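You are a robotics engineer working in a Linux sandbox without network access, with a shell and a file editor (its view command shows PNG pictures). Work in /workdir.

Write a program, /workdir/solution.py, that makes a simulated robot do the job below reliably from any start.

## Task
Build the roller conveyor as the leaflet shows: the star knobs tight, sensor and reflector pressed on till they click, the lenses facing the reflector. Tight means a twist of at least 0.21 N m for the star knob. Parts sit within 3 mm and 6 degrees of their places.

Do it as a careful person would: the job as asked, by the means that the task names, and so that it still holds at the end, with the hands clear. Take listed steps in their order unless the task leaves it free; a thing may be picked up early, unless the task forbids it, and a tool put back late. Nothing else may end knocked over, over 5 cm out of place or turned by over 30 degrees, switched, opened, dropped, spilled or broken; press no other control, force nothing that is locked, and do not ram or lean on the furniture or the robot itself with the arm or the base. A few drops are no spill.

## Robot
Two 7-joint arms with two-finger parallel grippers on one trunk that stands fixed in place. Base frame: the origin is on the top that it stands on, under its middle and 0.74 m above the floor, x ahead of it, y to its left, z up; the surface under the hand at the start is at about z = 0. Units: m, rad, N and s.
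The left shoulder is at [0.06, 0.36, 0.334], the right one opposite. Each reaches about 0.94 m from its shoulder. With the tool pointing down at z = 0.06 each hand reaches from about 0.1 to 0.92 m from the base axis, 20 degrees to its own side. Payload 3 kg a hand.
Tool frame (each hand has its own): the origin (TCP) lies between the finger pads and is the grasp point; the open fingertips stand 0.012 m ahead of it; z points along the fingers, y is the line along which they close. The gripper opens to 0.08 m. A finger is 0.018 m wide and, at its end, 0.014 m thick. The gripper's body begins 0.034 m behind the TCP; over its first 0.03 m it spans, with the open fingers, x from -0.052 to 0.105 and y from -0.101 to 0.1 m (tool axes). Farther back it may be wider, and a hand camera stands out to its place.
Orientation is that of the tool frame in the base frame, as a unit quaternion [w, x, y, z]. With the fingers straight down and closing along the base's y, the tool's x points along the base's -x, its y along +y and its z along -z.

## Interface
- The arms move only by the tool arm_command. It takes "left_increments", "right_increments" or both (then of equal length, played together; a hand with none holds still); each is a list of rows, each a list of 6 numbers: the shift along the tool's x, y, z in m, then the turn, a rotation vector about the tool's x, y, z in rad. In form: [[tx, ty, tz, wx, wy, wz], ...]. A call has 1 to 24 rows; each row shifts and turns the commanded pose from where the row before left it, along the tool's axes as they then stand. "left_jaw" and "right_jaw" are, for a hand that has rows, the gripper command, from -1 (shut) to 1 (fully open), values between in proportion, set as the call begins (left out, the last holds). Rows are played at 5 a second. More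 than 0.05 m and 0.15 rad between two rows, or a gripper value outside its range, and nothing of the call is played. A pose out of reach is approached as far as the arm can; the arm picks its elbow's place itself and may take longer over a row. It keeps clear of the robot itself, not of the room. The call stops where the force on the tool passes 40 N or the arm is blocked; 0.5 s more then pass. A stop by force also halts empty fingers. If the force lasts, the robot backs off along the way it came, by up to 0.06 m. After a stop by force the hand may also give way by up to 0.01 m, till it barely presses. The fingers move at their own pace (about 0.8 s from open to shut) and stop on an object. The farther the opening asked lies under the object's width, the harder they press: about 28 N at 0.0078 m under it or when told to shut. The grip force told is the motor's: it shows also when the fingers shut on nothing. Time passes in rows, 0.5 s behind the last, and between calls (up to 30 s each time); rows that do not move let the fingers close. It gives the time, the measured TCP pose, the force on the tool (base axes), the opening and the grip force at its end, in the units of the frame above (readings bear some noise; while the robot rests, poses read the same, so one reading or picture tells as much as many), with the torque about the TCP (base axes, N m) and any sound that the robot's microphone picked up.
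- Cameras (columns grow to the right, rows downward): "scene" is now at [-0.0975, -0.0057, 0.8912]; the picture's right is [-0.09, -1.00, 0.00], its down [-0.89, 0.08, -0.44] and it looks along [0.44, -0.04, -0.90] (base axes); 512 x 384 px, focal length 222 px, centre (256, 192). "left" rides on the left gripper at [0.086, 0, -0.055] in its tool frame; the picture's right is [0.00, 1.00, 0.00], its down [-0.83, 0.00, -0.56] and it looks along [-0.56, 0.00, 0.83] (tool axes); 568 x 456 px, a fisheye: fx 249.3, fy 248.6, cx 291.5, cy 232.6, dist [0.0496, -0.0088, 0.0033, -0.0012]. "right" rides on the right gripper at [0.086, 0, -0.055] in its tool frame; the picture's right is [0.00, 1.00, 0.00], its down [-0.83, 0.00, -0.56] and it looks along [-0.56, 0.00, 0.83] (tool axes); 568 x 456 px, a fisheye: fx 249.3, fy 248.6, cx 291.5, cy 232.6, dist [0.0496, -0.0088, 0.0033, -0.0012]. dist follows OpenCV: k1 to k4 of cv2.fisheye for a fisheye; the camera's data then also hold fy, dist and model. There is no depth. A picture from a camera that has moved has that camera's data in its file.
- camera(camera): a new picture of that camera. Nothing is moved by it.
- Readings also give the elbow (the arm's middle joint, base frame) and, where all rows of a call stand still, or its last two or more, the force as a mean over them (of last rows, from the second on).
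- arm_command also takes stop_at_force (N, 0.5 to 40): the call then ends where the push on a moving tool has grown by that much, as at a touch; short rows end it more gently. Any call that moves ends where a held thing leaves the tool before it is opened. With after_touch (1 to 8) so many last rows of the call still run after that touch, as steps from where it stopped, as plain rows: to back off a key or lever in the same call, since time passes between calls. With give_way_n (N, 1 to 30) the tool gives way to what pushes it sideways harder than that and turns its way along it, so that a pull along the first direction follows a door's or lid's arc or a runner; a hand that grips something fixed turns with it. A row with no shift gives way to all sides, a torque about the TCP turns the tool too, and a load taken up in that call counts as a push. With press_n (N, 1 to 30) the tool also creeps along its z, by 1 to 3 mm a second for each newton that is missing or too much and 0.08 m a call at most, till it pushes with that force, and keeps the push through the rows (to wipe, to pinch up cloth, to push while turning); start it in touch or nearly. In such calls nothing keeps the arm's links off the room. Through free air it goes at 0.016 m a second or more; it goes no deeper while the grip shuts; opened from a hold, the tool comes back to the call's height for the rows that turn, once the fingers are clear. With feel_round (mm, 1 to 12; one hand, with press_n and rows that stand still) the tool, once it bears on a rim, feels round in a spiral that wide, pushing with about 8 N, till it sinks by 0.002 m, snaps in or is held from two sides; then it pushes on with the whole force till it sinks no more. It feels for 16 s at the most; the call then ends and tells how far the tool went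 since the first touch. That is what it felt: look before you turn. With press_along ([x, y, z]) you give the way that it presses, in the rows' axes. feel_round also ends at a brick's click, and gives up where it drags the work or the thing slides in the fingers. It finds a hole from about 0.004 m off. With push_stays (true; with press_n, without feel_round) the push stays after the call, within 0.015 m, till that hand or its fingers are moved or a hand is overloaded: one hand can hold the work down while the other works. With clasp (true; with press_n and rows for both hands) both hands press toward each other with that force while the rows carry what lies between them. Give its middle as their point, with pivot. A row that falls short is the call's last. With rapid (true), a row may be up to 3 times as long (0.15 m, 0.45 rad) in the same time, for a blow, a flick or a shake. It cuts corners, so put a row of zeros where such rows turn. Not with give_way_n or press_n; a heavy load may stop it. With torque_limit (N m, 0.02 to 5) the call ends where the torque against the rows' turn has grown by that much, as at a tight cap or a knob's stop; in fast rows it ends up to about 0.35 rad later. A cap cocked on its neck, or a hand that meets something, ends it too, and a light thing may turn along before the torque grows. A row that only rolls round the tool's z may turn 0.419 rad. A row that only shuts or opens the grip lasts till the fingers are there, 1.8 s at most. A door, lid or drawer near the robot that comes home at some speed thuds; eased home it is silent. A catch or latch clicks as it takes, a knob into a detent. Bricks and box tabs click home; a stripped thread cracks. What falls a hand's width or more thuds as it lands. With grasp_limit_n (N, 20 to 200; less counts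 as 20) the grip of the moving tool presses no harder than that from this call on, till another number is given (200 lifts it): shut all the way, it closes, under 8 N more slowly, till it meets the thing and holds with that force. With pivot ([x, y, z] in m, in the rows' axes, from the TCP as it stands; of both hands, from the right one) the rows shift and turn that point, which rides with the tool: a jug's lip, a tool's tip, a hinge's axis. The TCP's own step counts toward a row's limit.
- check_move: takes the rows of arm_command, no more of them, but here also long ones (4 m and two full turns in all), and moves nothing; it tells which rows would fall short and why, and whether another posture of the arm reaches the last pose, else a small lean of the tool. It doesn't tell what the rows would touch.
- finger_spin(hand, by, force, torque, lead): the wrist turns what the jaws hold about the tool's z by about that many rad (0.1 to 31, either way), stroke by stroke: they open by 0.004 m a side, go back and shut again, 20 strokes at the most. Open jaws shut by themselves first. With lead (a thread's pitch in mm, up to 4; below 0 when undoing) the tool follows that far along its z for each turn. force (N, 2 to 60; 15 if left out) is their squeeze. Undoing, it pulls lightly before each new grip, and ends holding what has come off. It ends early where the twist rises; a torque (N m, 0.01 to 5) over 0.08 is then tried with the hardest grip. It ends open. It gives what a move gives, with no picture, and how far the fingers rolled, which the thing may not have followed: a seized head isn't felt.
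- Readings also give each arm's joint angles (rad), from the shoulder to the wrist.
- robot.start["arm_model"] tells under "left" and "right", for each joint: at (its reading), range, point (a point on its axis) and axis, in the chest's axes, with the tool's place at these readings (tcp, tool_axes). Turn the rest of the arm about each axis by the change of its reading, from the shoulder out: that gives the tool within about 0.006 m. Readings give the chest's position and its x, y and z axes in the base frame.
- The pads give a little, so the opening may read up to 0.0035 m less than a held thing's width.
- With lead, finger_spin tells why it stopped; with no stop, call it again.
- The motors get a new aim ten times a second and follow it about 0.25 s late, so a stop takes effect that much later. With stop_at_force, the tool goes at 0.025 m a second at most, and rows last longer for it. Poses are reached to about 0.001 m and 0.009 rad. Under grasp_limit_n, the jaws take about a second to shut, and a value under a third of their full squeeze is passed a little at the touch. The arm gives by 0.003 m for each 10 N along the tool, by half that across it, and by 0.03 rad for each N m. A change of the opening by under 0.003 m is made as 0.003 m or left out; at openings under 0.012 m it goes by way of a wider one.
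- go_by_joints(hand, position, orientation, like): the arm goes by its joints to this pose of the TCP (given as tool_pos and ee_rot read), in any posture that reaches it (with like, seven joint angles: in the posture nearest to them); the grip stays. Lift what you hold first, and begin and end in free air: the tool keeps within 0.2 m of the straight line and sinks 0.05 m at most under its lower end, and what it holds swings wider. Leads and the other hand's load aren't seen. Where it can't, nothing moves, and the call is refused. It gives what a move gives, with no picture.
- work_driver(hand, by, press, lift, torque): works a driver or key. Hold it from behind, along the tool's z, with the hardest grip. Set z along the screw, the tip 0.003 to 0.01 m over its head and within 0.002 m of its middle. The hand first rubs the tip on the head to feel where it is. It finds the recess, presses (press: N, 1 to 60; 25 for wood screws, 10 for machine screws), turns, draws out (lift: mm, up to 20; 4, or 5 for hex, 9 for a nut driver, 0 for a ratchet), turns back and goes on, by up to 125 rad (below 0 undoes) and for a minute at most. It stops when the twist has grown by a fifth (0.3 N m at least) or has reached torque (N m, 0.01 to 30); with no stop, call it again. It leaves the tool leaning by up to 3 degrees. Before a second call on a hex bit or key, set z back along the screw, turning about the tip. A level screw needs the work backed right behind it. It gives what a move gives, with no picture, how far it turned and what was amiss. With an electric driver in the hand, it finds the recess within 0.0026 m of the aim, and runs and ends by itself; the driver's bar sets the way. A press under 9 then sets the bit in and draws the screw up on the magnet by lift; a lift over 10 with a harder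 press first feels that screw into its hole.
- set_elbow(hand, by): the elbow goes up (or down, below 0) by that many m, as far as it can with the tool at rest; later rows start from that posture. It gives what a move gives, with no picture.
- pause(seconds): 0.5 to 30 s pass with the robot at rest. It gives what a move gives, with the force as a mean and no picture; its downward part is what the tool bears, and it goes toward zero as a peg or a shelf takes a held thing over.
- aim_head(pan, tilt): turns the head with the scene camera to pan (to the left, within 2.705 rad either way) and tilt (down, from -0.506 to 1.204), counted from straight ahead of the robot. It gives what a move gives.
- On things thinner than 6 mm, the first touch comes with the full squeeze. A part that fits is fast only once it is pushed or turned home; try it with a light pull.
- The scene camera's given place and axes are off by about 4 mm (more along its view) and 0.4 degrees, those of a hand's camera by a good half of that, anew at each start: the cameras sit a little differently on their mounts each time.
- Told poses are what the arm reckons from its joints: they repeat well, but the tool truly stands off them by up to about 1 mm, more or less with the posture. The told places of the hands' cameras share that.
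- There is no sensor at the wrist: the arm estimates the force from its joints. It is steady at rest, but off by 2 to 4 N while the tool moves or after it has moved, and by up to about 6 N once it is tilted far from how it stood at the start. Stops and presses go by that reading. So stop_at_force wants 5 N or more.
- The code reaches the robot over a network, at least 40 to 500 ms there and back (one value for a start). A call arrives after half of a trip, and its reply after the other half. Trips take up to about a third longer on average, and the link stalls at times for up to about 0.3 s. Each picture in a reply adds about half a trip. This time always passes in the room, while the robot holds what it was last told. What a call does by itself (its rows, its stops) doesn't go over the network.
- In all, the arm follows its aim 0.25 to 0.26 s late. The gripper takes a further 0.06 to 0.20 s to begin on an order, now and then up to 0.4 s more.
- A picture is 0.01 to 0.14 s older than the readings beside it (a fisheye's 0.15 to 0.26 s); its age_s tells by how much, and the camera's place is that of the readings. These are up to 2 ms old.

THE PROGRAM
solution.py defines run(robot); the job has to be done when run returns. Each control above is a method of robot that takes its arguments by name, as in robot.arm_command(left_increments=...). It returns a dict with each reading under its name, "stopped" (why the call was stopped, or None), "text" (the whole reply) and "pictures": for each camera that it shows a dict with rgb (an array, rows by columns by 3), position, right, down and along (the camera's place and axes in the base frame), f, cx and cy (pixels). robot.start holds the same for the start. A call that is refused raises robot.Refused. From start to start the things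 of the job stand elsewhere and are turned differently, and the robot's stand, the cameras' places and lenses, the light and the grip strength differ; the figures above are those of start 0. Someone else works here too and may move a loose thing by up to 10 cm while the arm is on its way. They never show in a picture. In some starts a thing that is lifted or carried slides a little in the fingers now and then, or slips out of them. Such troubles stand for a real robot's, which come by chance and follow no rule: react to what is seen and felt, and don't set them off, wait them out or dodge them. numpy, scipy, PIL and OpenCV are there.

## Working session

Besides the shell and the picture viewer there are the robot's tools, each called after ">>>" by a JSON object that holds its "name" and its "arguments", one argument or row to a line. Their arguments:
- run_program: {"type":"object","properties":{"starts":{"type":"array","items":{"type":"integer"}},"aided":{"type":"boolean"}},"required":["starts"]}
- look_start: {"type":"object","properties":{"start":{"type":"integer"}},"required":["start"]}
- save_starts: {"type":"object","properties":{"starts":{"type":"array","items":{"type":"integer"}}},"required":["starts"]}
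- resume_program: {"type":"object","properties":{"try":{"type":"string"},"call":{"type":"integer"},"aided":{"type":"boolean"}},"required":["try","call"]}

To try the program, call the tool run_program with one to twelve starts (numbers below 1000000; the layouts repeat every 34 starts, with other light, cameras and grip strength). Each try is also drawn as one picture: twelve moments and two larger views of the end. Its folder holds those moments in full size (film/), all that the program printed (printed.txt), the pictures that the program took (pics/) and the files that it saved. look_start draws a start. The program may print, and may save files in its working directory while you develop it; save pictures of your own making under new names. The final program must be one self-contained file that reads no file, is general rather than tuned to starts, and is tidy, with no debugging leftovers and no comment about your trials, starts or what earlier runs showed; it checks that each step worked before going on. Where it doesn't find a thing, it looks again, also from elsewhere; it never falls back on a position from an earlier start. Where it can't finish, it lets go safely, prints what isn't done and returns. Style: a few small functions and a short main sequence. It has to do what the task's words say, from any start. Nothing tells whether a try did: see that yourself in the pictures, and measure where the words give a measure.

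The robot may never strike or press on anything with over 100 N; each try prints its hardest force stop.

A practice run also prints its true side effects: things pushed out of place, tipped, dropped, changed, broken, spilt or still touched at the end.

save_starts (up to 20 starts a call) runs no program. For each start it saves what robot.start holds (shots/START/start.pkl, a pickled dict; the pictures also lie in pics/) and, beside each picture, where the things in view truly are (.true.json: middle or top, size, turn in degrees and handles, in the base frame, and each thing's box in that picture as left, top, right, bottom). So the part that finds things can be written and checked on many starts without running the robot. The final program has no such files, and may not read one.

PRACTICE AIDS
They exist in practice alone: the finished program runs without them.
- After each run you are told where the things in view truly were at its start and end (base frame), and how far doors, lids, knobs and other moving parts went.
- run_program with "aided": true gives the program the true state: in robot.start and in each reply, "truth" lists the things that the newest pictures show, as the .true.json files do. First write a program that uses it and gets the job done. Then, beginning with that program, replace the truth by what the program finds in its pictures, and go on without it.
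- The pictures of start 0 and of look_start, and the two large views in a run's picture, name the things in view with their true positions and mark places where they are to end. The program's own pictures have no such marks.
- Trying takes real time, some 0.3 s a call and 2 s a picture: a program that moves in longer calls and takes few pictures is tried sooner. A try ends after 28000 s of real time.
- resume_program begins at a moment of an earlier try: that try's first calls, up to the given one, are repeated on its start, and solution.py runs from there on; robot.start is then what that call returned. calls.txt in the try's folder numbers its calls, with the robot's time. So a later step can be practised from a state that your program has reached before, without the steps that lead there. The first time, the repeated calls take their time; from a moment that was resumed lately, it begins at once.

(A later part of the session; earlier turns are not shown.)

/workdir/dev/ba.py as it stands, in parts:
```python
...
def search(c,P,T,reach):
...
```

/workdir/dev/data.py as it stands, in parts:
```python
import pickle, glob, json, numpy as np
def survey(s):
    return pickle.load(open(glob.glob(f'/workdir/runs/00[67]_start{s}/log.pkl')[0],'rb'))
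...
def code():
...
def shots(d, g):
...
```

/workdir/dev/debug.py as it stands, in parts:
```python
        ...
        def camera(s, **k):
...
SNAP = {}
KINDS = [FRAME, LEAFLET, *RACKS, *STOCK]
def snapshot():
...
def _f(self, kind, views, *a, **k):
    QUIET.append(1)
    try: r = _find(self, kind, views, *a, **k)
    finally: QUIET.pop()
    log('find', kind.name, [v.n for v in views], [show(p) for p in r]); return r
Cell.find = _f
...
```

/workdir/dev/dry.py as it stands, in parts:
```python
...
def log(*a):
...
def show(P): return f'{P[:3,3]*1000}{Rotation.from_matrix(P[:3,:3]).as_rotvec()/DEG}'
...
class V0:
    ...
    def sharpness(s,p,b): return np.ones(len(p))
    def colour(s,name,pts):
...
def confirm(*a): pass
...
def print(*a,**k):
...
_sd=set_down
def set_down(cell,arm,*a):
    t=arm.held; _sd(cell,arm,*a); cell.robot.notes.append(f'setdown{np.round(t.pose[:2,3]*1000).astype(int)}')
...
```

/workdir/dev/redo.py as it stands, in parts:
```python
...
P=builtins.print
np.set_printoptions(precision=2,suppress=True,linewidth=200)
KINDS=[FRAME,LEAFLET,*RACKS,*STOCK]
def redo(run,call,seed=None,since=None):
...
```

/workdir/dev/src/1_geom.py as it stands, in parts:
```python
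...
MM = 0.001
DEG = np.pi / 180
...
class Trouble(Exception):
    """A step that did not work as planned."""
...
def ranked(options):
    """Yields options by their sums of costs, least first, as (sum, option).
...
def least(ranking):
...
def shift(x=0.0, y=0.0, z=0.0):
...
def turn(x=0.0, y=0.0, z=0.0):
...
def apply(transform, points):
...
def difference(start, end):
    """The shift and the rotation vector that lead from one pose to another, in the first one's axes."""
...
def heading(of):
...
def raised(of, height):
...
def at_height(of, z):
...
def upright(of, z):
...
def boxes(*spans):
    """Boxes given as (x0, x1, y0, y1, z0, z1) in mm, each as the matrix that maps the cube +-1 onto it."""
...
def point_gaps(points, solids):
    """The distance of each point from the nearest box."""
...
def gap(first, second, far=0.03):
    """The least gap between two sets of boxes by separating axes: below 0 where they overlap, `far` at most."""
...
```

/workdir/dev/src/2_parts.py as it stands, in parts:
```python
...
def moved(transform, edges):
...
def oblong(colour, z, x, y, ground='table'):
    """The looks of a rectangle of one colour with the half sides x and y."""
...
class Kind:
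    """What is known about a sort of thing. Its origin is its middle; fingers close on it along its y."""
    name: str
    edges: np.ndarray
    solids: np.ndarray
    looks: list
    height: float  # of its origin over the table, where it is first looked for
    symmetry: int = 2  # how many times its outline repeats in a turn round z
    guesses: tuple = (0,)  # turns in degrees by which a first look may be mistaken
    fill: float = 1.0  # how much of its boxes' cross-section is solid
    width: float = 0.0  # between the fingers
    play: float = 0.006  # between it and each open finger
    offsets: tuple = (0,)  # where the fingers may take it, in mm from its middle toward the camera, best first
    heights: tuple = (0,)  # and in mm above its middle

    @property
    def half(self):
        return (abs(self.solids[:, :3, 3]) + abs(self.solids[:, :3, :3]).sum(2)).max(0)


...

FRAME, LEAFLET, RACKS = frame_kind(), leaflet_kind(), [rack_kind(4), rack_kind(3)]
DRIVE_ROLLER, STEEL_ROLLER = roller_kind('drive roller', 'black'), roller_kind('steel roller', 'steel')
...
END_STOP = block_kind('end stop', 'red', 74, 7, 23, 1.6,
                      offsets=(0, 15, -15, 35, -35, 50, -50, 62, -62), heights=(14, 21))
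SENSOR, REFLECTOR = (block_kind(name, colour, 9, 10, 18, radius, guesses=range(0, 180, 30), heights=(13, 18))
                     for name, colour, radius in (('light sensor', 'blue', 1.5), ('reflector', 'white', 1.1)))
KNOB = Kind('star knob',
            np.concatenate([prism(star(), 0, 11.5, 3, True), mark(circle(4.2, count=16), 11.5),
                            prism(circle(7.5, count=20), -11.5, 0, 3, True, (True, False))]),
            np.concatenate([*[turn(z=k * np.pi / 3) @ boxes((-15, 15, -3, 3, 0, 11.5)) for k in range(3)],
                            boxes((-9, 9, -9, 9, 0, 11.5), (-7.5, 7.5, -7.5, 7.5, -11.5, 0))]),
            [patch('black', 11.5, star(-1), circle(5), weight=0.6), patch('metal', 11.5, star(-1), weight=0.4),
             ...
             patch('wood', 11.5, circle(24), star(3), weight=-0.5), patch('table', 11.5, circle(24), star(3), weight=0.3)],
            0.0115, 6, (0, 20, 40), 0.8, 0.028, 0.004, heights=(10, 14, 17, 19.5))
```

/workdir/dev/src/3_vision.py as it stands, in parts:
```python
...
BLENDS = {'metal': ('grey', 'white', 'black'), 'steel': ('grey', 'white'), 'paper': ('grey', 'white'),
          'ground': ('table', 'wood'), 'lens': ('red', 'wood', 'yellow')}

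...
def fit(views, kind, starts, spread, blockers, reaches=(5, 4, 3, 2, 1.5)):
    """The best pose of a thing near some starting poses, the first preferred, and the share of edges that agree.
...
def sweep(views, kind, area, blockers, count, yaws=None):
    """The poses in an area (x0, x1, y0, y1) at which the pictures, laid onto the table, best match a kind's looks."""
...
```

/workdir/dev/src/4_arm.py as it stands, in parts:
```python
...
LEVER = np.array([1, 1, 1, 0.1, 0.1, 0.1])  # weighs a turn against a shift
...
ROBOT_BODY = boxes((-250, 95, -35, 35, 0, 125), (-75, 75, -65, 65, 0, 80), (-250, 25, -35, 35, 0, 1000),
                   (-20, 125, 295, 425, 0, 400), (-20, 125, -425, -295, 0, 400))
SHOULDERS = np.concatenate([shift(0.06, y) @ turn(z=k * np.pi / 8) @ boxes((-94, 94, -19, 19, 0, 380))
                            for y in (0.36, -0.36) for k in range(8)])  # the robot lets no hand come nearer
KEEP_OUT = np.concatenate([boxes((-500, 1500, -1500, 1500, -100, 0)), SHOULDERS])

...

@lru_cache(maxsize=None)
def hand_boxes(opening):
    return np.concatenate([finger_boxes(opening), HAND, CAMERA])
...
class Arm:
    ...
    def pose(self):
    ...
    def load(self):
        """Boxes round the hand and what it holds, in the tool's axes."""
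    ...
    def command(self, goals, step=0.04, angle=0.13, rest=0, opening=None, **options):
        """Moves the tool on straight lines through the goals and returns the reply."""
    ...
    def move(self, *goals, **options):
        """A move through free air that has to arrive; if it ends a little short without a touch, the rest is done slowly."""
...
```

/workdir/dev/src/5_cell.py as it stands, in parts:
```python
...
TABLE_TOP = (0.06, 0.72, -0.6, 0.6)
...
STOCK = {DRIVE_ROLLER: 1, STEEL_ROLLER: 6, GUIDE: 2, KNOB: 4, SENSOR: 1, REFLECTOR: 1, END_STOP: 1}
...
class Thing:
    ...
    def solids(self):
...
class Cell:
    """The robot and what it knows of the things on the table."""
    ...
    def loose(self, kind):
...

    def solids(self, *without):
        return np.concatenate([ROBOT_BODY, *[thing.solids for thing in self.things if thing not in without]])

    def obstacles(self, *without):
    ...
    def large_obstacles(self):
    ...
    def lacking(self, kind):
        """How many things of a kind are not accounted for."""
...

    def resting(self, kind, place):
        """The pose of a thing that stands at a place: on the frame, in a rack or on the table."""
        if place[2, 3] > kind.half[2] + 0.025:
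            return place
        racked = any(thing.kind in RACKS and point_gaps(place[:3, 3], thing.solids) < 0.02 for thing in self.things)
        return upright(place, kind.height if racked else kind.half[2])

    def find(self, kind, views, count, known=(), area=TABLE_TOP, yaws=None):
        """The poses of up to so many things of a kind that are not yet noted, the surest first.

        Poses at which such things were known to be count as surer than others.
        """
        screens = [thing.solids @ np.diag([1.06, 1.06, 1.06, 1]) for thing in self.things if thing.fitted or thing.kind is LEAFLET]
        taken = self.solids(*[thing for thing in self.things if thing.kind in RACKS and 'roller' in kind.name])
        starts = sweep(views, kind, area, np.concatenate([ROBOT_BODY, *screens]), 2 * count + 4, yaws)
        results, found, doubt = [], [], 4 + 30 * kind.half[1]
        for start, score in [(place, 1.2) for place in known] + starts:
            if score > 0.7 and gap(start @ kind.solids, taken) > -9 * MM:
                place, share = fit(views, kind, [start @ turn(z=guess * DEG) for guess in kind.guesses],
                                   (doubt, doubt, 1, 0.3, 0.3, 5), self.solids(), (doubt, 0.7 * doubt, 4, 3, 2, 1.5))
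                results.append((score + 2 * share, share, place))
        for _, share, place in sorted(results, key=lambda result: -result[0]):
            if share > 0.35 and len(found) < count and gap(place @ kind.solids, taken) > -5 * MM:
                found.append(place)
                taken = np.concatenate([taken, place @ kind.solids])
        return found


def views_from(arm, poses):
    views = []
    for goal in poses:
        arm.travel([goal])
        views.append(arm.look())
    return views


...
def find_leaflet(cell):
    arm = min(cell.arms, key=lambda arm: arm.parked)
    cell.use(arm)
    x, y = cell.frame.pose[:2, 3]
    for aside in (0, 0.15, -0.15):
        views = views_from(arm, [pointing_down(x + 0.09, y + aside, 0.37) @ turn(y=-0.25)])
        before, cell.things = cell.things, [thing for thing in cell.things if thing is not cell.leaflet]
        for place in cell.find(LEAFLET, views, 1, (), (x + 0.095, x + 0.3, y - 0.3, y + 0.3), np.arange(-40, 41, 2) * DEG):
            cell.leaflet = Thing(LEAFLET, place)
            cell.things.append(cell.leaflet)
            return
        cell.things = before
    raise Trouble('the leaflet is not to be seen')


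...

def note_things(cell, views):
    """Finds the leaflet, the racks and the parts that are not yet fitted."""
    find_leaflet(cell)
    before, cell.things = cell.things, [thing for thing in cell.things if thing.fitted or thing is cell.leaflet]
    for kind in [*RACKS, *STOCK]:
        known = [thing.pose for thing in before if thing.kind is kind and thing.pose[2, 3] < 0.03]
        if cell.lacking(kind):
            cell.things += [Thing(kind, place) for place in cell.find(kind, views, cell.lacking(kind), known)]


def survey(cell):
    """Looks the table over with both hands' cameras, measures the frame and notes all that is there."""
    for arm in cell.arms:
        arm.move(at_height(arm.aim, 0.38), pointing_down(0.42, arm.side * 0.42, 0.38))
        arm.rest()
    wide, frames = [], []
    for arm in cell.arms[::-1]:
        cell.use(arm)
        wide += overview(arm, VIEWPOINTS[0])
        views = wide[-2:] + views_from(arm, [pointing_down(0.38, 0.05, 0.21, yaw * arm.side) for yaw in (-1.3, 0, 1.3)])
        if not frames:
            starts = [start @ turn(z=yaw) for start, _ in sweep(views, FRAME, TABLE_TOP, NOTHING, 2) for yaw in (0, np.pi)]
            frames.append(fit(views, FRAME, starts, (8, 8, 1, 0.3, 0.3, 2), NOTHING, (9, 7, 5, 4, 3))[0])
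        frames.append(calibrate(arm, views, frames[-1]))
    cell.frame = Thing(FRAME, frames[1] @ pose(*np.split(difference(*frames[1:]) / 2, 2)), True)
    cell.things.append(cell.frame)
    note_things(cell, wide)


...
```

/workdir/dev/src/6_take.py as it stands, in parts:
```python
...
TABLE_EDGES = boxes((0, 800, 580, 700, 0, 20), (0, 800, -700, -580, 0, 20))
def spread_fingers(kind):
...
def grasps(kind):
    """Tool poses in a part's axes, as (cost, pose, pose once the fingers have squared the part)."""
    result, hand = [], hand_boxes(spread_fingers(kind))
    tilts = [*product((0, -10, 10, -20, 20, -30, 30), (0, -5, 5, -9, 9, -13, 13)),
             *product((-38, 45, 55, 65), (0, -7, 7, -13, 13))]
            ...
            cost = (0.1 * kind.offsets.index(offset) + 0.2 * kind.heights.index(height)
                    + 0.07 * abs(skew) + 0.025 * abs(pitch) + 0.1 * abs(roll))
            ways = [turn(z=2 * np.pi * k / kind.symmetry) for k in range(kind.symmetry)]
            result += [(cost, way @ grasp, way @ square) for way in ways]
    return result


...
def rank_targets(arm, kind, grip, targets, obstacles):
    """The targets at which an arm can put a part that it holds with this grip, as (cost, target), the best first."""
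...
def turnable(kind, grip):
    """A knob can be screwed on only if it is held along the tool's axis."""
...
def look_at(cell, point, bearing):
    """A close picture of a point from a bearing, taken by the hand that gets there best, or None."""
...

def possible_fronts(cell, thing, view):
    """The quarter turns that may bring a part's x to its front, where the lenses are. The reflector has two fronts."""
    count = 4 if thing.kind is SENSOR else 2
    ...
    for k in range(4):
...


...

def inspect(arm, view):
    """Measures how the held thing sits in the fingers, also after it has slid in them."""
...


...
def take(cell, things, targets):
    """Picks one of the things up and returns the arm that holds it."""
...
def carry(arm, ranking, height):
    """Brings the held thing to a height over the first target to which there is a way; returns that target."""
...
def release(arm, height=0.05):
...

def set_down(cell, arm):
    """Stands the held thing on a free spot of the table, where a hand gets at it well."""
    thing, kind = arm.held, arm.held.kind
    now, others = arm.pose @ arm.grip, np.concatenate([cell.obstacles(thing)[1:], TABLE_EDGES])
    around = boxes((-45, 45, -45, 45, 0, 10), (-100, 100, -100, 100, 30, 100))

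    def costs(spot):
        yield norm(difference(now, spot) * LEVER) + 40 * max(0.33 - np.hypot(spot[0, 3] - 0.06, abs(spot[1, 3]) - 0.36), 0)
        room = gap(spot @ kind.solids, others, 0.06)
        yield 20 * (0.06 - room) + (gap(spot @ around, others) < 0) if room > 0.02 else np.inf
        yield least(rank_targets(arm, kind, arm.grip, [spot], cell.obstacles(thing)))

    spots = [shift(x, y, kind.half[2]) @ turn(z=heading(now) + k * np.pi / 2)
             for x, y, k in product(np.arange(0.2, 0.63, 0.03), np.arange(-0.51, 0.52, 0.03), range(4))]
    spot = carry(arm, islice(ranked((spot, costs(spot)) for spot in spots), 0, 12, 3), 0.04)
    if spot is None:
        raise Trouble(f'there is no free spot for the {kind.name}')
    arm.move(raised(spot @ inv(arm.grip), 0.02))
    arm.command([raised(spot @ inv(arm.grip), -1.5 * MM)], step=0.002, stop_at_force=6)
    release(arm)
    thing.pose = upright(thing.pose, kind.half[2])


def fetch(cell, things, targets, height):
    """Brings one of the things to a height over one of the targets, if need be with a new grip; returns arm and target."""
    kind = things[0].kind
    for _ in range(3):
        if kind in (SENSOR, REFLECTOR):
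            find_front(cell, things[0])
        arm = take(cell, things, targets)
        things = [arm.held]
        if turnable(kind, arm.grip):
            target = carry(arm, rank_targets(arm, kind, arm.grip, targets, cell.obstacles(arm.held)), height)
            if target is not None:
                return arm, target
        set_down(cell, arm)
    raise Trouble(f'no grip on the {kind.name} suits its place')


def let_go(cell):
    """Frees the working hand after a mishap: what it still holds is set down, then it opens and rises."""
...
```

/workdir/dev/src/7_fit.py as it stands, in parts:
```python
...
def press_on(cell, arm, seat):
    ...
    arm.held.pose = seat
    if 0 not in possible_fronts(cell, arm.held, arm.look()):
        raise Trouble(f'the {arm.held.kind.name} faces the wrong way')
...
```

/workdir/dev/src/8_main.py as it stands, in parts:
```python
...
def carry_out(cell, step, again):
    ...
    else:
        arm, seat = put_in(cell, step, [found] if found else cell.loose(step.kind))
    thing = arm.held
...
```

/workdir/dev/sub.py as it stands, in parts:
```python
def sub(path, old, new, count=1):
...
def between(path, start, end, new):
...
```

View /workdir/v/a.png

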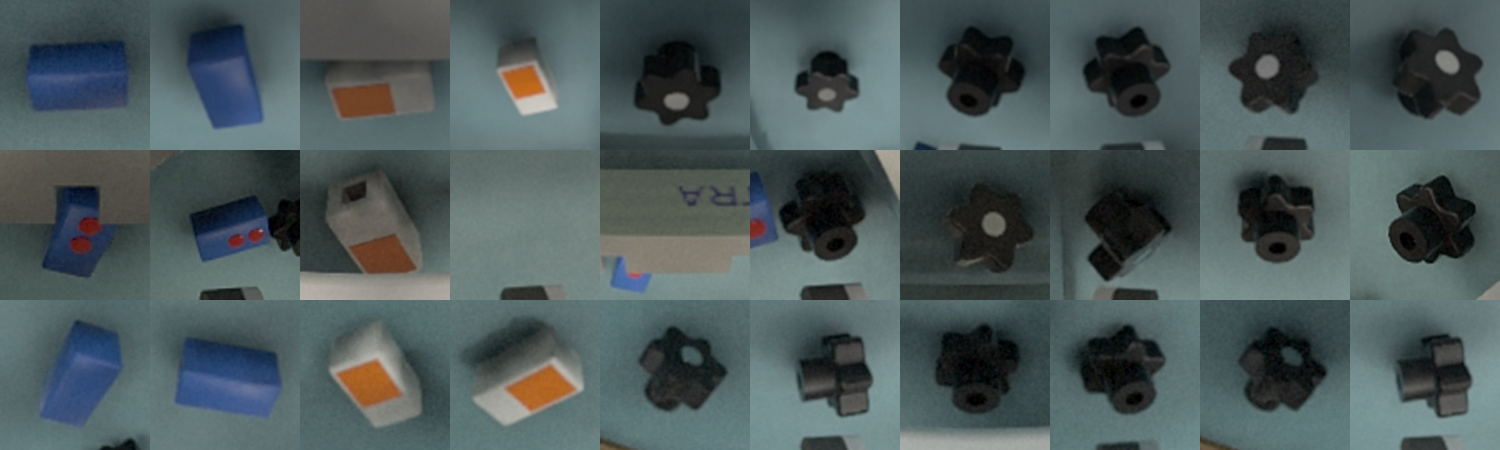

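```bash
cd /workdir
PYTHONPATH=dev python3 - <<'E'
from sub import *
# parts
sub('2',"""    heights: tuple = (0,)  # and in mm above its middle
""","""    heights: tuple = (0,)  # and in mm above its middle
    righting: float = 0  # for a fallen part: the turn in degrees round its y that brings it nearer to upright
""")
sub('2',"""FRAME, LEAFLET, RACKS = """,'''def fallen_kind(part, colour, lean, righting, width, symmetry=1, **details):
    """A part as it may lie after a fall; lean gives its turns in degrees round z, then x, then y."""
    lean = turn(y=lean[2] * DEG) @ turn(x=lean[1] * DEG) @ turn(z=lean[0] * DEG)
    points = apply(lean, part.edges[:, 0])
    lean = shift(*-(points.min(0) + points.max(0)) / 2) @ lean
    x, y, z = np.ptp(points, axis=0) / 2 / MM
    looks = oblong(colour, 0, 0.8 * x, 0.8 * y) if part is KNOB else oblong(colour, z, x, y)
    return Kind(part.name, moved(lean, part.edges), lean @ part.solids, looks, z * MM, symmetry, fill=part.fill,
                width=width * MM, righting=righting, **details)


FRAME, LEAFLET, RACKS = ''')
sub('2',"""            0.0115, 6, (0, 20, 40), 0.8, 0.028, 0.004, heights=(10, 14, 17, 19.5))
""","""            0.0115, 6, (0, 20, 40), 0.8, 0.028, 0.004, heights=(10, 14, 17, 19.5))
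ANY_WAY = range(0, 360, 30)
FALLEN = {
    KNOB: [fallen_kind(KNOB, 'black', (30, 0, -61), 61, 30, guesses=ANY_WAY, offsets=(9,), heights=(3, 6)),
           fallen_kind(KNOB, 'black', (30, 0, -90), 90, 30, guesses=ANY_WAY, offsets=(18, 6), heights=(5, 8)),
           fallen_kind(KNOB, 'black', (0, 0, 180), 75, 28, 6, guesses=KNOB.guesses, offsets=(1,), heights=(5.5, 7.5))],
    END_STOP: [fallen_kind(END_STOP, 'red', (0, 90, 0), 90, 46, 2, offsets=(60, 0, 30, -30), heights=(10, 12)),
               fallen_kind(END_STOP, 'red', (0, 0, 90), -90, 14, 2, offsets=(-12,), heights=(55,))],
    **{part: [fallen_kind(part, colour, (twist, 0, -90), 90, width, offsets=(13, 0), heights=(8, 11))
              for twist, width in ((0, 20), (90, 18))] for part, colour in ((SENSOR, 'blue'), (REFLECTOR, 'pale'))}}
HEADLONG = {part: fallen_kind(part, 'blue', (0, 0, 180), -90, 20, 2, offsets=(-4.5,), heights=(16,))
            for part in (SENSOR, REFLECTOR)}
""")
sub('3',"""'lens': ('red', 'wood', 'yellow')}""","""'lens': ('red', 'wood', 'yellow'), 'pale': ('white', 'grey', 'red', 'wood')}""")
sub('4',"""KEEP_OUT = np.concatenate([boxes((-500, 1500, -1500, 1500, -100, 0)), SHOULDERS])""","""TABLE, WALL = boxes((-500, 1500, -1500, 1500, -100, 0)), boxes((770, 900, -1500, 1500, 0, 1000))
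KEEP_OUT = np.concatenate([TABLE, WALL, SHOULDERS])""")
between('5',"    def resting(self","def views_from",'''    def resting(self, kind, place):
        """The pose of a thing that stands at a place: on the frame, in a rack or on the table."""
        if place[2, 3] > kind.half[2] + 0.025:
            return place
        foot = at_height(place, 0)[:3, 3]
        racked = any(thing.kind in RACKS and point_gaps(foot, thing.solids) < 5 * MM for thing in self.things)
        return upright(place, kind.half[2] + 0.007 * racked)

    def find(self, kinds, views, count, known=(), area=TABLE_TOP, yaws=None):
        """Up to so many things of these kinds that are not yet noted, the surest first.

        Poses at which such things were known to be count as surer than others.
        """
        screens = [thing.solids @ np.diag([1.06, 1.06, 1.06, 1]) for thing in self.things if thing.fitted or thing.kind is LEAFLET]
        taken = self.solids(*[thing for thing in self.things if thing.kind in RACKS and kinds[0] in STOCK])
        results, found = [], []
        for kind in kinds:
            starts = sweep(views, kind, area, np.concatenate([ROBOT_BODY, *screens]), 2 * count + 4, yaws)
            doubt = 4 + 30 * kind.half[1]
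            for start, score in [(thing.pose, 1.2) for thing in known if thing.kind is kind] + starts:
                if score > 0.7 and gap(start @ kind.solids, taken) > -9 * MM:
                    place, share = fit(views, kind, [start @ turn(z=guess * DEG) for guess in kind.guesses],
                                       (doubt, doubt, 1, 0.3, 0.3, 5), self.solids(), (doubt, 0.7 * doubt, 4, 3, 2, 1.5))
                    results.append((score + 2 * share, share, Thing(kind, place)))
        for _, share, thing in sorted(results, key=lambda result: -result[0]):
            if share > 0.35 and len(found) < count and gap(thing.solids, taken) > -5 * MM:
                found.append(thing)
                taken = np.concatenate([taken, thing.solids])
        return found


''')
E
sed -n '/def sub/,$p' dev/sub.py; grep -n "def views_from" -B3 dev/src/5_cell.py
```

```text
def sub(path, old, new, count=1):
    path=path if '/' in path else __import__('glob').glob(f'/workdir/dev/src/{path}_*.py')[0]
    s=open(path).read(); assert old in s, (path, old); open(path,'w').write(s.replace(old,new,count))
def between(path, start, end, new):
    path=path if '/' in path else __import__('glob').glob(f'/workdir/dev/src/{path}_*.py')[0]
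    s=open(path).read(); a=s.index(start); b=s.index(end,a+1) if end else len(s); open(path,'w').write(s[:a]+new+s[b:])
94-        return found
95-
96-
97:def views_from(arm, poses):
```

```bash
cd /workdir; PYTHONPATH=dev python3 - <<'E'
from sub import *
sub('5',"if thing.kind in RACKS and kinds[0] in STOCK])","if thing.kind in RACKS and 'roller' in kinds[0].name])")
sub('5',"""    def solids(self, *without):""","""    def fallen(self, kind):
        return [thing for thing in self.things if thing.kind.name == kind.name and thing.kind.righting]

    def solids(self, *without):""")
sub('5',"""        for place in cell.find(LEAFLET, views, 1, (), (x + 0.095, x + 0.3, y - 0.3, y + 0.3), np.arange(-40, 41, 2) * DEG):
            cell.leaflet = Thing(LEAFLET, place)
            cell.things.append(cell.leaflet)
            return
""","""        for found in cell.find([LEAFLET], views, 1, (), (x + 0.095, x + 0.3, y - 0.3, y + 0.3), np.arange(-40, 41, 2) * DEG):
            cell.leaflet = found
            cell.things.append(found)
            return
""")
between('5',"def note_things","def survey",'''def note_things(cell, views, stances):
    """Finds the leaflet, the racks and the parts that are not yet fitted, upright or in one of their other stances."""
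    find_leaflet(cell)
    known = [thing for thing in cell.things if thing.pose[2, 3] < thing.kind.half[2] + 0.015]
    cell.things = [thing for thing in cell.things if thing.fitted or thing is cell.leaflet]
    for kind in [*RACKS, *STOCK]:
        if cell.lacking(kind):
            cell.things += cell.find([kind, *stances.get(kind, [])], views, cell.lacking(kind), known)


''')
sub('5',"    note_things(cell, wide)","    note_things(cell, wide, {})")
sub('5',"    note_things(cell, views)\n","    note_things(cell, views, FALLEN)\n")

# take
sub('6','''@lru_cache(maxsize=None)
def grasps(kind):''','''def tipped(kind, grasp, angle):
    """The pose in which a part touches the table when it is turned by some degrees round the line between the pads."""
    place = pose(turn=angle * DEG * grasp[:3, 1])
    return raised(place, -apply(place, kind.edges[:, 0])[:, 2].min())


@lru_cache(maxsize=None)
def grasps(kind):''')
sub('6',"""                    + 0.07 * abs(skew) + 0.025 * abs(pitch) + 0.1 * abs(roll))
""","""                    + 0.07 * abs(skew) + 0.025 * abs(pitch) + 0.1 * abs(roll))
            if kind.righting and gap(tipped(kind, square, kind.righting) @ square @ hand, TABLE) < 1.5 * MM:
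                cost += 6
""")
between('6',"def possible_fronts","def inspect",'''def examine(cell, thing):
    """Looks closely how a fallen part lies now; returns it as it is found."""
    part = next(kind for kind in FALLEN if kind.name == thing.kind.name)
    views = [*islice(filter(None, (look_at(cell, thing.pose[:3, 3], bearing) for bearing in (2.3, -2.3, 3.1, 1, -1))), 2)]
    cell.things.remove(thing)
    area = np.repeat(thing.pose[:2, 3], 2) + np.array([-1, 1, -1, 1]) * (0.03 + thing.kind.half.max())
    for found in views and cell.find([part, *FALLEN[part]], views, 1, (), area):
        cell.things.append(found)
        return found
    raise Trouble(f'the fallen {part.name} is no longer where it was')


def possible_fronts(cell, thing, view):
    """Where a part's lenses may be, as half turns end over end and quarter turns round its length.

    The reflector has two fronts.
    """
    count, body = 4 if thing.kind.name == SENSOR.name else 2, thing.pose @ turn(y=-thing.kind.righting * DEG)
    fronts, lenses = set(product((0, 1), range(count))), np.mgrid[10:11, -2:3:2, 4:13:1.5].reshape(3, -1).T * MM
    for flip, k in product((0, 1), range(4)):
        face, front = body @ turn(y=flip * np.pi) @ turn(z=k * np.pi / 2), {(flip, k % count)}
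        eye, points = apply(inv(face), view.camera[:3, 3]), apply(face, lenses)
        if eye[0] > 0.25 * norm(eye) and view.sharpness(points, cell.solids(thing)).all():
            fronts = fronts & front if view.colour('lens', points[None]).mean() > 0.3 else fronts - front
    return fronts


def find_front(cell, thing):
    """Looks at a sensor or reflector from round about, to tell its top from its foot and its front from its sides."""
    views, fronts = [], set(product((0, 1), range(4)))
    for view in filter(None, (look_at(cell, thing.pose[:3, 3], np.pi + aside) for aside in (0, 1, -1, 2, -2, 3))):
        views.append(view)
        confirm(cell, thing, [view], 3)
        fronts &= possible_fronts(cell, thing, view)
        if len(fronts) < 2:
            break
    flip = min(fronts)[0] if fronts else 0
    faces = [thing.pose @ turn(z=k * np.pi / 2) for end, k in fronts if end == flip]
    if thing.kind.righting:
        thing.pose = thing.pose @ turn(z=flip * np.pi)
        return
    if len(faces) not in (1, 2):
        raise Trouble(f'the front of the {thing.kind.name} is not to be seen')
    thing.pose = fit(views, thing.kind, faces, (1, 1, 0.5, 0.5, 0.5, 2), cell.solids(thing))[0]
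    if flip:
        thing.kind = HEADLONG[thing.kind]
    elif thing.kind is REFLECTOR and (inv(cell.frame.pose) @ thing.pose)[0, 0] < 0:
        thing.pose = thing.pose @ turn(z=np.pi)


''')
between('6',"def set_down","def let_go",'''def set_down(cell, arm):
    """Puts the held thing on a free spot of the table, where a hand gets at it well; a fallen one more upright."""
    thing, kind = arm.held, arm.held.kind
    now, others = arm.pose @ arm.grip, np.concatenate([cell.solids(thing), cell.large_obstacles()[1:], TABLE_EDGES])
    around = boxes((-45, 45, -45, 45, 10, 20), (-100, 100, -100, 100, 42, 110))
    stances = {angle: tipped(kind, inv(arm.grip), angle) for angle in (0, kind.righting)}

    def costs(place, angle):
        spot = place @ stances[angle]
        yield 6 * (angle != kind.righting) + norm(difference(now, spot) * LEVER)
        yield 40 * max(0.33 - np.hypot(spot[0, 3] - 0.06, abs(spot[1, 3]) - 0.36), 0)
        room = gap(spot @ kind.solids, others, 0.06)
        yield 20 * (0.06 - room) + (gap(place @ around, others) < 0) if room > 0.02 else np.inf
        yield least(rank_targets(arm, kind, arm.grip, [spot], cell.obstacles(thing)))

    places = [shift(x, y) @ turn(z=heading(now) + k * np.pi / 2)
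              for x, y, k in product(np.arange(0.2, 0.63, 0.03), np.arange(-0.51, 0.52, 0.03), range(4))]
    spots = ranked((place @ stances[angle], costs(place, angle)) for place in places for angle in stances)
    spot = carry(arm, islice(spots, 0, 12, 3), 0.04)
    if spot is None:
        raise Trouble(f'there is no free spot for the {kind.name}')
    arm.move(raised(spot @ inv(arm.grip), 0.02))
    arm.command([raised(spot @ inv(arm.grip), -1.5 * MM)], step=0.002, stop_at_force=6)
    release(arm)
    thing.pose = spot


def stand_up(cell, thing):
    """Turns a part step by step till it stands upright with its front known; returns it as it then is."""
    for _ in range(8):
        if thing.kind.righting:
            thing = examine(cell, thing)
        if thing.kind.name in (SENSOR.name, REFLECTOR.name):
            find_front(cell, thing)
        if not thing.kind.righting:
            return thing
        set_down(cell, take(cell, [thing], []))
    raise Trouble(f'the {thing.kind.name} does not get upright')


def fetch(cell, things, targets, height):
    """Brings one of the things to a height over one of the targets, if need be with a new grip; returns arm and target."""
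    for _ in range(3):
        arm = take(cell, [stand_up(cell, things[0]), *things[1:]], targets)
        things, kind = [arm.held], arm.held.kind
        if turnable(kind, arm.grip):
            target = carry(arm, rank_targets(arm, kind, arm.grip, targets, cell.obstacles(arm.held)), height)
            if target is not None:
                return arm, target
        set_down(cell, arm)
    raise Trouble(f'no grip on the {kind.name} suits its place')


''')
sub('7',"    if 0 not in possible_fronts(","    if (0, 0) not in possible_fronts(")
sub('8',"[found] if found else cell.loose(step.kind))","[found] if found else cell.loose(step.kind) or cell.fallen(step.kind)[:1])")
sub('/workdir/dev/debug.py',"KINDS = [FRAME, LEAFLET, *RACKS, *STOCK]","KINDS = [FRAME, LEAFLET, *RACKS, *STOCK, *sum(FALLEN.values(), []), *HEADLONG.values()]")
sub('/workdir/dev/redo.py',"KINDS=[FRAME,LEAFLET,*RACKS,*STOCK]","KINDS=[FRAME,LEAFLET,*RACKS,*STOCK,*sum(FALLEN.values(),[]),*HEADLONG.values()]")
sub('/workdir/dev/debug.py',"log('find', kind.name, [v.n for v in views], [show(p) for p in r]); return r","log('find', kind[0].name, [v.n for v in views], [f'{t.kind.righting or \"\"}{show(t.pose)}' for t in r]); return r")
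E
cat dev/dry.py | head -80
cat > /tmp/g.py <<'E'
import sys; sys.path.insert(0,'dev')
from data import *; exec(code())
np.set_printoptions(precision=1,suppress=True,linewidth=200)
for kind in [*sum(FALLEN.values(),[]),HEADLONG[SENSOR]]:
    hand=hand_boxes(spread_fingers(kind)); P=shift(z=kind.half[2]); out=[]
    for c,g,s in grasps(kind)[::kind.symmetry]:
        r=gap(P@g@hand,TABLE); r2=gap(tipped(kind,s,kind.righting)@s@hand,TABLE)
        if r>0 and c<6 and abs(g[2,1])<.01: out.append(f'c{c:.1f} p{np.degrees(np.arctan2(-g[0,2],-g[2,2])):.0f} x{-g[0,3]*1e3:.0f} z{g[2,3]*1e3:.0f} room {r*1e3:.1f}/{r2*1e3:.1f}')
    print(kind.name,kind.righting,kind.half*1e3,f'{kind.height*1e3:.1f}',' | '.join(out))
E
python3 /tmp/g.py
```

```text
"""dry run of the planner with a kinematic fake robot: python3 dev/dry.py main.py starts..."""
import sys, time, traceback; sys.path.insert(0,'/workdir/dev')
from data import *
exec(code()+(open(sys.argv[1]).read() if sys.argv[1]!='-' else ''))
np.set_printoptions(precision=1,suppress=True,linewidth=200)
import os; VERB=os.environ.get('V')
LEAF=pickle.load(open('/workdir/dev/leaf.pkl','rb'))
def log(*a):
    if VERB: print(*a)
def show(P): return f'{P[:3,3]*1000}{Rotation.from_matrix(P[:3,:3]).as_rotvec()/DEG}'
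dshow=lambda a,b:''
save_state=lambda *a:None
def world(s):
    T=truth(s); F=shift(.407,round((LEAF[s][0][1,3]-.043)/.1)*.1+.043,.06); W={FRAME:[F]}
    L=F@LEAF[s][1]; W[LEAFLET]=[shift(L[0,3],L[1,3],.006)@turn(z=heading(L))]
    while gap(W[LEAFLET][0]@LEAFLET.solids,F@FRAME.solids)<0: W[LEAFLET][0]=shift(.002)@W[LEAFLET][0]
    if s==27: T.append(dict(name='light sensor',centre=[.183,-.384,.018],yaw=-113))
    for k in STOCK:
        W[k]=[shift(*t['centre'][:2],k.height)@turn(z=(t['yaw']+{END_STOP:90,SENSOR:-90,REFLECTOR:90}.get(k,0))*DEG) for t in T if t['name']==k.name]
    R=W[DRIVE_ROLLER]+W[STEEL_ROLLER]
    for k,sg in zip(RACKS,(1,-1)):
        r=[p for p in R if (p[1,3]-F[1,3])*sg>0]; W[k]=[shift(*np.mean([p[:2,3] for p in r],0),.011)@turn(z=heading(r[0]))]
    return W
class Fake:
    class Refused(Exception): pass
    def __init__(s,n):
        s.start=pickle.load(open(f'/workdir/shots/{n}/start.pkl','rb')); s.st={k:v for k,v in s.start.items() if k not in('pictures',)}; s.t=0; s.calls=0; s.notes=[]; s.aims={}
    def arm(s,n): return [a for a in CELL[0].arms if a.name==n][0]
    def put(s,a,q):
        P=a.chain(q[None])[0][0]; s.st=dict(s.st); s.st[a.name+'_joint angles']=q; s.st[a.name+'_tool_pos']=P[:3,3]
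        s.st[a.name+'_ee_rot']=np.roll(Rotation.from_matrix(P[:3,:3]).as_quat(),1); s.st.update(stopped=None,text='tight click',time=s.t,heard='snap'); s.calls+=1; return s.st
    def rows(s,a,rows):
        P=a.aim; ps=[P]
        for r in rows: P=P@pose(r[:3],r[3:]); ps.append(P)
        return line(ps,.02,.1)
    def arm_command(s,**k):
        n='left' if 'left_increments' in k else 'right'; a=s.arm(n); P=s.aims.get(n,a.pose); ps=[P]
        for r in k[n+'_increments']:
            assert norm(r[:3])<=.05 and (norm(r[3:])<=.15 or (norm(r[:5])==0 and abs(r[5])<=.419)),r
            P=P@pose(r[:3],r[3:]); ps.append(P)
        s.aims[n]=P; ps=line(ps,.02,.1); tr=a.track(a.joints[None],ps)[0]; s.t+=.2*len(k[n+'_increments'])+.8
        if (tr<a.low).any() or (tr>a.high).any(): s.notes.append(f'LIMIT {n} {show(P)}')
        room=a.room(tr).min()
        if room<-.005: s.notes.append(f'LINK {room:.3f} {show(P)}')
        if 'torque_limit' in k:
            s.spins=getattr(s,'spins',0)+1
            if s.spins%5 in (3,4,0): s.aims.pop(n); st=s.put(a,a.joints); st['stopped']='torque now the measured one'; return st
        st=s.put(a,tr[-1])
        if 'feel_round' in k: st['stopped']='sank'; return st
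        if n+'_jaw' in k:
            w=(k[n+'_jaw']+1)*.04
            if w<.001:
                t=min((t for t in a.cell.things if t.kind in STOCK),key=lambda t:apart(t.pose,P)); w=(a.held or t).kind.width-.001
            st[n+'_width']=w
        return st
    def check_move(s,**k):
        n='left' if 'left_increments' in k else 'right'; a=s.arm(n); tr=a.track(a.joints[None],s.rows(a,k[n+'_increments']))[0]; s.t+=.3
        if gap(s.rows(a,k[n+'_increments'])[-1]@hand_boxes(a.opening),SHOULDERS)<.005: return dict(text='no')
        return dict(text='another posture' if (tr<a.low).any() or (tr>a.high).any() else 'every row is in reach')
    def go_by_joints(s,hand,position,orientation,like):
        a=s.arm(hand); s.t+=3; s.aims.pop(hand,None); return s.put(a,np.array(like))
    def finger_spin(s,hand,**k):
        a=s.arm(hand); s.t+=10; return s.put(a,a.joints)
    def pause(s,**k): return s.st
CELL=[]; _init=Cell.__init__
def _i(self,robot): _init(self,robot); CELL[:]=[self]
Cell.__init__=_i
class V0:
    def __init__(s,a): s.camera=a.pose@a.mount; s.a=a
    def sharpness(s,p,b): return np.ones(len(p))
    def colour(s,name,pts):
        k=min((SENSOR,REFLECTOR),key=lambda k:min([norm(t.pose[:3,3]-pts[0].mean(0)) for t in s.a.cell.things if t.kind is k]))
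        t=[t for t in s.a.cell.things if t.kind is k][0]
        return np.array(float((abs if k is REFLECTOR else float)(apply(inv(t.pose),pts[0]).mean(0)[0])>.008))
Arm.look=lambda self:V0(self)
def fit(views,kind,start,*a,**k): return min(start,key=lambda p:-p[0,:3]@W[kind][0][0,:3]) if kind in (SENSOR,REFLECTOR) else start[0],.9
def confirm(*a): pass
def sweep(views,kind,*a,**k): return [(W[kind][0],1)]
def calibrate(arm,views,frame): return W[FRAME][0]
Cell.find=lambda self,kind,views,count,*a,**k:[W[kind][0]@shift(self.pushed)] if kind is LEAFLET else W[kind][:count]
star knob 61 [16.5 15.  17.3] 14.8 c0.2 p-10 x9 z3 room 6.9/6.7 | c0.5 p-20 x9 z3 room 5.9/8.5 | c0.8 p-30 x9 z3 room 5.4/8.6 | c1.0 p-38 x11 z6 room 0.6/12.6 | c0.5 p-10 x9 z6 room 9.9/8.1 | c0.7 p-20 x9 z6 room 8.9/10.0 | c0.9 p-30 x9 z6 room 8.4/10.0 | c1.2 p-38 x11 z9 room 3.6/14.0
star knob 90 [11.5 15.  14.5] 13.8 c0.8 p-30 x18 z5 room 4.6/2.7 | c0.9 p-30 x18 z8 room 7.6/2.7 | c1.2 p-38 x20 z11 room 2.8/14.0 | c1.2 p-38 x8 z11 room 2.8/2.0
star knob 75 [15.  14.5 11.5] 11.5 c0.8 p-30 x1 z6 room 2.1/5.2 | c0.9 p-30 x1 z8 room 4.1/5.7
end stop 90 [74. 23.  7.] 7.0 c0.0 p-0 x60 z10 room 5.0/30.0 | c0.2 p-10 x60 z10 room 3.6/30.0 | c0.2 p10 x60 z10 room 3.6/30.0 | c0.5 p-20 x60 z10 room 2.6/30.0 | c0.5 p20 x60 z10 room 2.6/23.3 | c0.8 p-30 x60 z10 room 2.1/30.0 | c0.2 p-0 x60 z12 room 7.0/30.0 | c0.5 p-10 x60 z12 room 5.6/30.0 | c0.5 p10 x60 z12 room 5.6/30.0 | c0.7 p-20 x60 z12 room 4.6/30.0 | c0.7 p20 x60 z12 room 4.6/23.3 | c0.9 p-30 x60 z12 room 4.1/30.0 | c0.1 p-0 x-0 z10 room 5.0/20.0 | c0.3 p-10 x-0 z10 room 3.6/27.7 | c0.6 p-20 x-0 z10 room 2.6/30.0 | c0.8 p-30 x-0 z10 room 2.1/30.0 | c0.3 p-0 x-0 z12 room 7.0/20.0 | c0.6 p-10 x-0 z12 room 5.6/27.7 | c0.8 p-20 x-0 z12 room 4.6/30.0 | c1.1 p-30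 x-0 z12 room 4.1/30.0 | c0.2 p-0 x30 z10 room 5.0/30.0 | c0.5 p-10 x30 z10 room 3.6/30.0 | c0.5 p10 x30 z10 room 3.6/24.9 | c0.7 p-20 x30 z10 room 2.6/30.0 | c0.9 p-30 x30 z10 room 2.1/30.0 | c0.4 p-0 x30 z12 room 7.0/30.0 | c0.7 p-10 x30 z12 room 5.6/30.0 | c0.7 p10 x30 z12 room 5.6/24.9 | c0.9 p-20 x30 z12 room 4.6/30.0 | c1.1 p-30 x30 z12 room 4.1/30.0 | c0.8 p-20 x-30 z10 room 2.6/6.9 | c1.0 p-20 x-30 z12 room 4.6/6.9
end stop -90 [23.  7. 74.] 74.0 c1.1 p45 x-15 z58 room 30.0/2.4 | c1.4 p55 x-15 z57 room 30.0/20.9 | c1.6 p65 x-16 z57 room 30.0/23.9
light sensor 90 [18. 10.  9.] 9.0 c0.8 p-30 x13 z8 room 2.1/4.2 | c0.9 p-30 x13 z11 room 5.1/4.2 | c1.2 p-38 x15 z14 room 0.3/15.5 | c1.2 p-38 x2 z14 room 0.3/2.5
light sensor 90 [18.  9. 10.] 10.0 c0.8 p-30 x13 z8 room 3.1/4.2 | c0.9 p-30 x13 z11 room 6.1/4.2 | c1.2 p-38 x15 z14 room 1.3/15.5 | c1.2 p-38 x2 z14 room 1.3/2.5
reflector 90 [18. 10.  9.] 9.0 c0.8 p-30 x13 z8 room 2.1/4.2 | c0.9 p-30 x13 z11 room 5.1/4.2 | c1.2 p-38 x15 z14 room 0.3/15.5 | c1.2 p-38 x2 z14 room 0.3/2.5
reflector 90 [18.  9. 10.] 10.0 c0.8 p-30 x13 z8 room 3.1/4.2 | c0.9 p-30 x13 z11 room 6.1/4.2 | c1.2 p-38 x15 z14 room 1.3/15.5 | c1.2 p-38 x2 z14 room 1.3/2.5
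light sensor -90 [ 9. 10. 18.] 18.0 c1.6 p65 x-8 z18 room 3.7/2.4
```

```bash
cd /workdir; PYTHONPATH=dev python3 - <<'E'
from sub import *
sub('6',"""            if kind.righting and gap(tipped(kind, square, kind.righting) @ square @ hand, TABLE) < 1.5 * MM:
                cost += 6
""","""            if kind.righting:
                after = tipped(kind, square, kind.righting) @ square
                cost += 6 * (after[2, 2] > -0.4 or gap(after @ hand, TABLE) < 1.5 * MM)
""")
sub('2',"offsets=(60, 0, 30, -30), heights=(10, 12)","offsets=(15, 0, 40, 60, -30), heights=(10, 12)")
E
sed -n 80,140p dev/dry.py
cat > dev/fallen.py <<'E'
import sys; sys.path.insert(0,'/workdir/dev')
from data import *; exec(code())
import re,time
np.set_printoptions(precision=1,suppress=True,linewidth=200)
KINDS=[FRAME,LEAFLET,*RACKS,*STOCK,*sum(FALLEN.values(),[]),*HEADLONG.values()]
def cell_at(run,call):
    snaps=pickle.load(open(f'/workdir/runs/{run}/snaps.pkl','rb')); s=snaps[max(k for k in snaps if k<=call)]
    c=Cell.__new__(Cell); c.things=[]
    for k,v in s['things']:
        t=Thing(KINDS[k],v['pose']); vars(t).update(v); c.things.append(t)
    c.frame,c.leaflet=[next(t for t in c.things if t.kind is k) for k in (FRAME,LEAFLET)]
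    return c
def tell(t,T):
    c=[u for u in T if u['name']==t.kind.name]
    if not c: return f'{t.kind.name[-6:]} r{t.kind.righting} NO TRUTH'
    u=min(c,key=lambda u:norm(t.pose[:3,3]-u['centre'])); d=norm(t.pose[:3,3]-u['centre'])*1e3
    tilt={0:0,75:180,61:60,90:90,-90:90}[t.kind.righting]
    ok=d<5 and (abs(tilt-u['tilt'])<12 or (u['tilt']==180 and t.kind in(SENSOR,REFLECTOR)))
    return f"{'' if ok else '**'}{t.kind.name[-6:]} {tilt}/{u['tilt']} d{d:.0f}"
find_leaflet=lambda cell:None
if __name__=='__main__':
  for run in sys.argv[1:]:
    V,st=shots('runs/'+run,globals()); L=open(f'runs/{run}/log.txt').read()
    T=[]
    for v in V[::-1][:24]:
        T+=[u for u in v.truth or [] if not any(w['name']==u['name'] and norm(np.array(w['centre'])-u['centre'])<.012 for w in T)]
    m=re.search(r'STEP again (\d+)',L); t0=time.time()
    if m:
        n=int(m.group(1)); c=cell_at(run,47); note_things(c,V[n:n+4],FALLEN)
        print(run,'over',' | '.join(tell(t,T) for t in c.things if t.kind.name in [k.name for k in FALLEN]),f'{time.time()-t0:.0f}s')
    for m in re.finditer(r'#(\d+)\] PRINT close (.*) (\d+) \[(.*)\]',L):
        c=cell_at(run,int(m.group(1))); p=np.array(m.group(4).split(),float)/1000; n=int(m.group(3))
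        c.things=[t for t in c.things if not (t.kind.name==m.group(2) and norm(t.pose[:3,3]-p)<.002)]
        part=next(k for k in FALLEN if k.name==m.group(2)); t=Thing(FALLEN[part][0],shift(*p)); c.things.append(t)
        it=iter(V[n+1:n+3]); look_at=lambda *a:next(it,None)
        try: t=examine(c,t); print('  close',tell(t,T),end='')
        except Trouble as e: print('  close **',m.group(2),p*1e3,end='')
    print()
E
export OMP_NUM_THREADS=1; (python3 dev/fallen.py 031_start3 031_start8 031_start10 > /tmp/o1 2>&1 &  python3 dev/fallen.py 031_start21 031_start25 031_start31 > /tmp/o2 2>&1; wait; cat /tmp/o1 /tmp/o2)
```

```text
Cell.find=lambda self,kind,views,count,*a,**k:[W[kind][0]@shift(self.pushed)] if kind is LEAFLET else W[kind][:count]
def look_again(cell,attempt): pass
import builtins
def print(*a,**k):
    if 'flush' in k or VERB: builtins.print(*a,**k)
    else: CELL[0].robot.notes.append('!!'+' '.join(map(str,a)))
_choose=choose
def choose(cell,things,targets):
    t0=time.time(); r=_choose(cell,things,targets)
    if r is None: cell.robot.notes.append(f'nochoice {things[0].kind.name} {time.time()-t0:.0f}s'); return r
    thing,arm,g,sq,sl=r[:5]; T=thing.pose@g
    ang=Rotation.from_matrix((turn(z=-heading(T@turn(y=np.pi)))@T@turn(y=np.pi))[:3,:3]).as_rotvec()/DEG
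    room=gap(line([raised(T,.06),T],.01,1)[:,None]@hand_boxes(spread_fingers(thing.kind)),cell.obstacles(thing))*1000
    odd=abs(ang).max()>35 or room<2 or time.time()-t0>20
    txt=f"{thing.kind.name.split()[-1]}{np.round(thing.pose[:2,3]*1000).astype(int)} {arm.name[0]} yaw{heading(T@turn(y=np.pi))/DEG:.0f} tilt{np.round(ang[:2]).astype(int)} off{np.round(g[[0,2],3]*1000)} slide{np.round(sl[:2,3]*1000).astype(int)} room{room:.1f} {time.time()-t0:.0f}s"
    log(txt)
    if odd: cell.robot.notes.append(txt)
    return r
_sd=set_down
def set_down(cell,arm,*a):
    t=arm.held; _sd(cell,arm,*a); cell.robot.notes.append(f'setdown{np.round(t.pose[:2,3]*1000).astype(int)}')
def check_seat(cell,arm,thing,target): thing.pose=target; thing.fitted=True
_rr=roll_range
def roll_range(arm,tool):
    r=_rr(arm,tool)
    if r[1]-r[0]<3: arm.cell.robot.notes.append(f'range{np.round(np.array(r)/DEG)}')
    return r
if VERB and os.path.exists('/workdir/dev/dry_extra.py'): exec(open('/workdir/dev/dry_extra.py').read())
for s in map(int,sys.argv[2:]):
    SEED=s; W=world(s); R=Fake(s); t0=time.time()
    try: run(R); res='ok'
    except BaseException as e:
        res='FAIL '+repr(e)
        if VERB or not isinstance(e,(Trouble,SystemExit)): traceback.print_exc()
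    print(s,res,f'sim{R.t:.0f}s real{time.time()-t0:.0f}s calls{R.calls} push{CELL[0].pushed*1000:.0f}',' | '.join(dict.fromkeys(n[:75] for n in R.notes))[:420],flush=True)
031_start3 over r knob 0/0 d1 | r knob 0/0 d2 | r knob 0/0 d1 | r knob 0/0 d2 | sensor 90/90 d1 | **lector 90/90 d9 | d stop 90/90 d2 28s
  close d stop 90/90 d1  close sensor 90/90 d1
031_start8 over r knob 0/0 d2 | r knob 90/90 d1 | r knob 180/180 d1 | r knob 90/90 d1 | sensor 90/90 d1 | lector 90/90 d1 | d stop 90/90 d1 27s
  close d stop 90/90 d1  close sensor 90/90 d1  close ** reflector [532. 545.   9.]  close r knob 90/90 d1  close ** star knob [361. 435.  12.]  close r knob 90/90 d1
031_start10 over r knob 0/0 d3 | r knob 90/90 d1 | r knob 90/90 d2 | **r knob 0/180 d6 | sensor 0/180 d1 | **lector 0/140 d278 | d stop 90/90 d1 27s
  close d stop 90/90 d1  close sensor 0/180 d1  close ** reflector [453. -12.  25.]  close ** star knob [406. 510.  14.]  close ** star knob [406. 510.  14.]  close r knob 90/90 d1
  close ** end stop [699. 173.   9.]  close ** light sensor [765. 276.   9.]
031_start25 over r knob 0/0 d3 | r knob 180/180 d2 | r knob 60/61 d3 | sensor 90/90 d1 | **lector 0/90 d13 | d stop 90/90 d1 27s
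  close d stop 90/90 d1  close **sensor 90/90 d10  close ** reflector [ 338. -455.    9.]  close ** star knob [364.  -2.  12.]  close ** star knob [453.  87.  13.]  close r knob 180/180 d1
031_start31 over r knob 0/0 d0 | r knob 180/180 d1 | r knob 0/0 d1 | r knob 60/60 d3 | sensor 90/90 d0 | lector 90/90 d1 | d stop 90/90 d2 27s
  close d stop 90/90 d1  close sensor 90/90 d1  close **lector 90/90 d13  close r knob 0/0 d0  close r knob 180/180 d1  close r knob 60/60 d5
```

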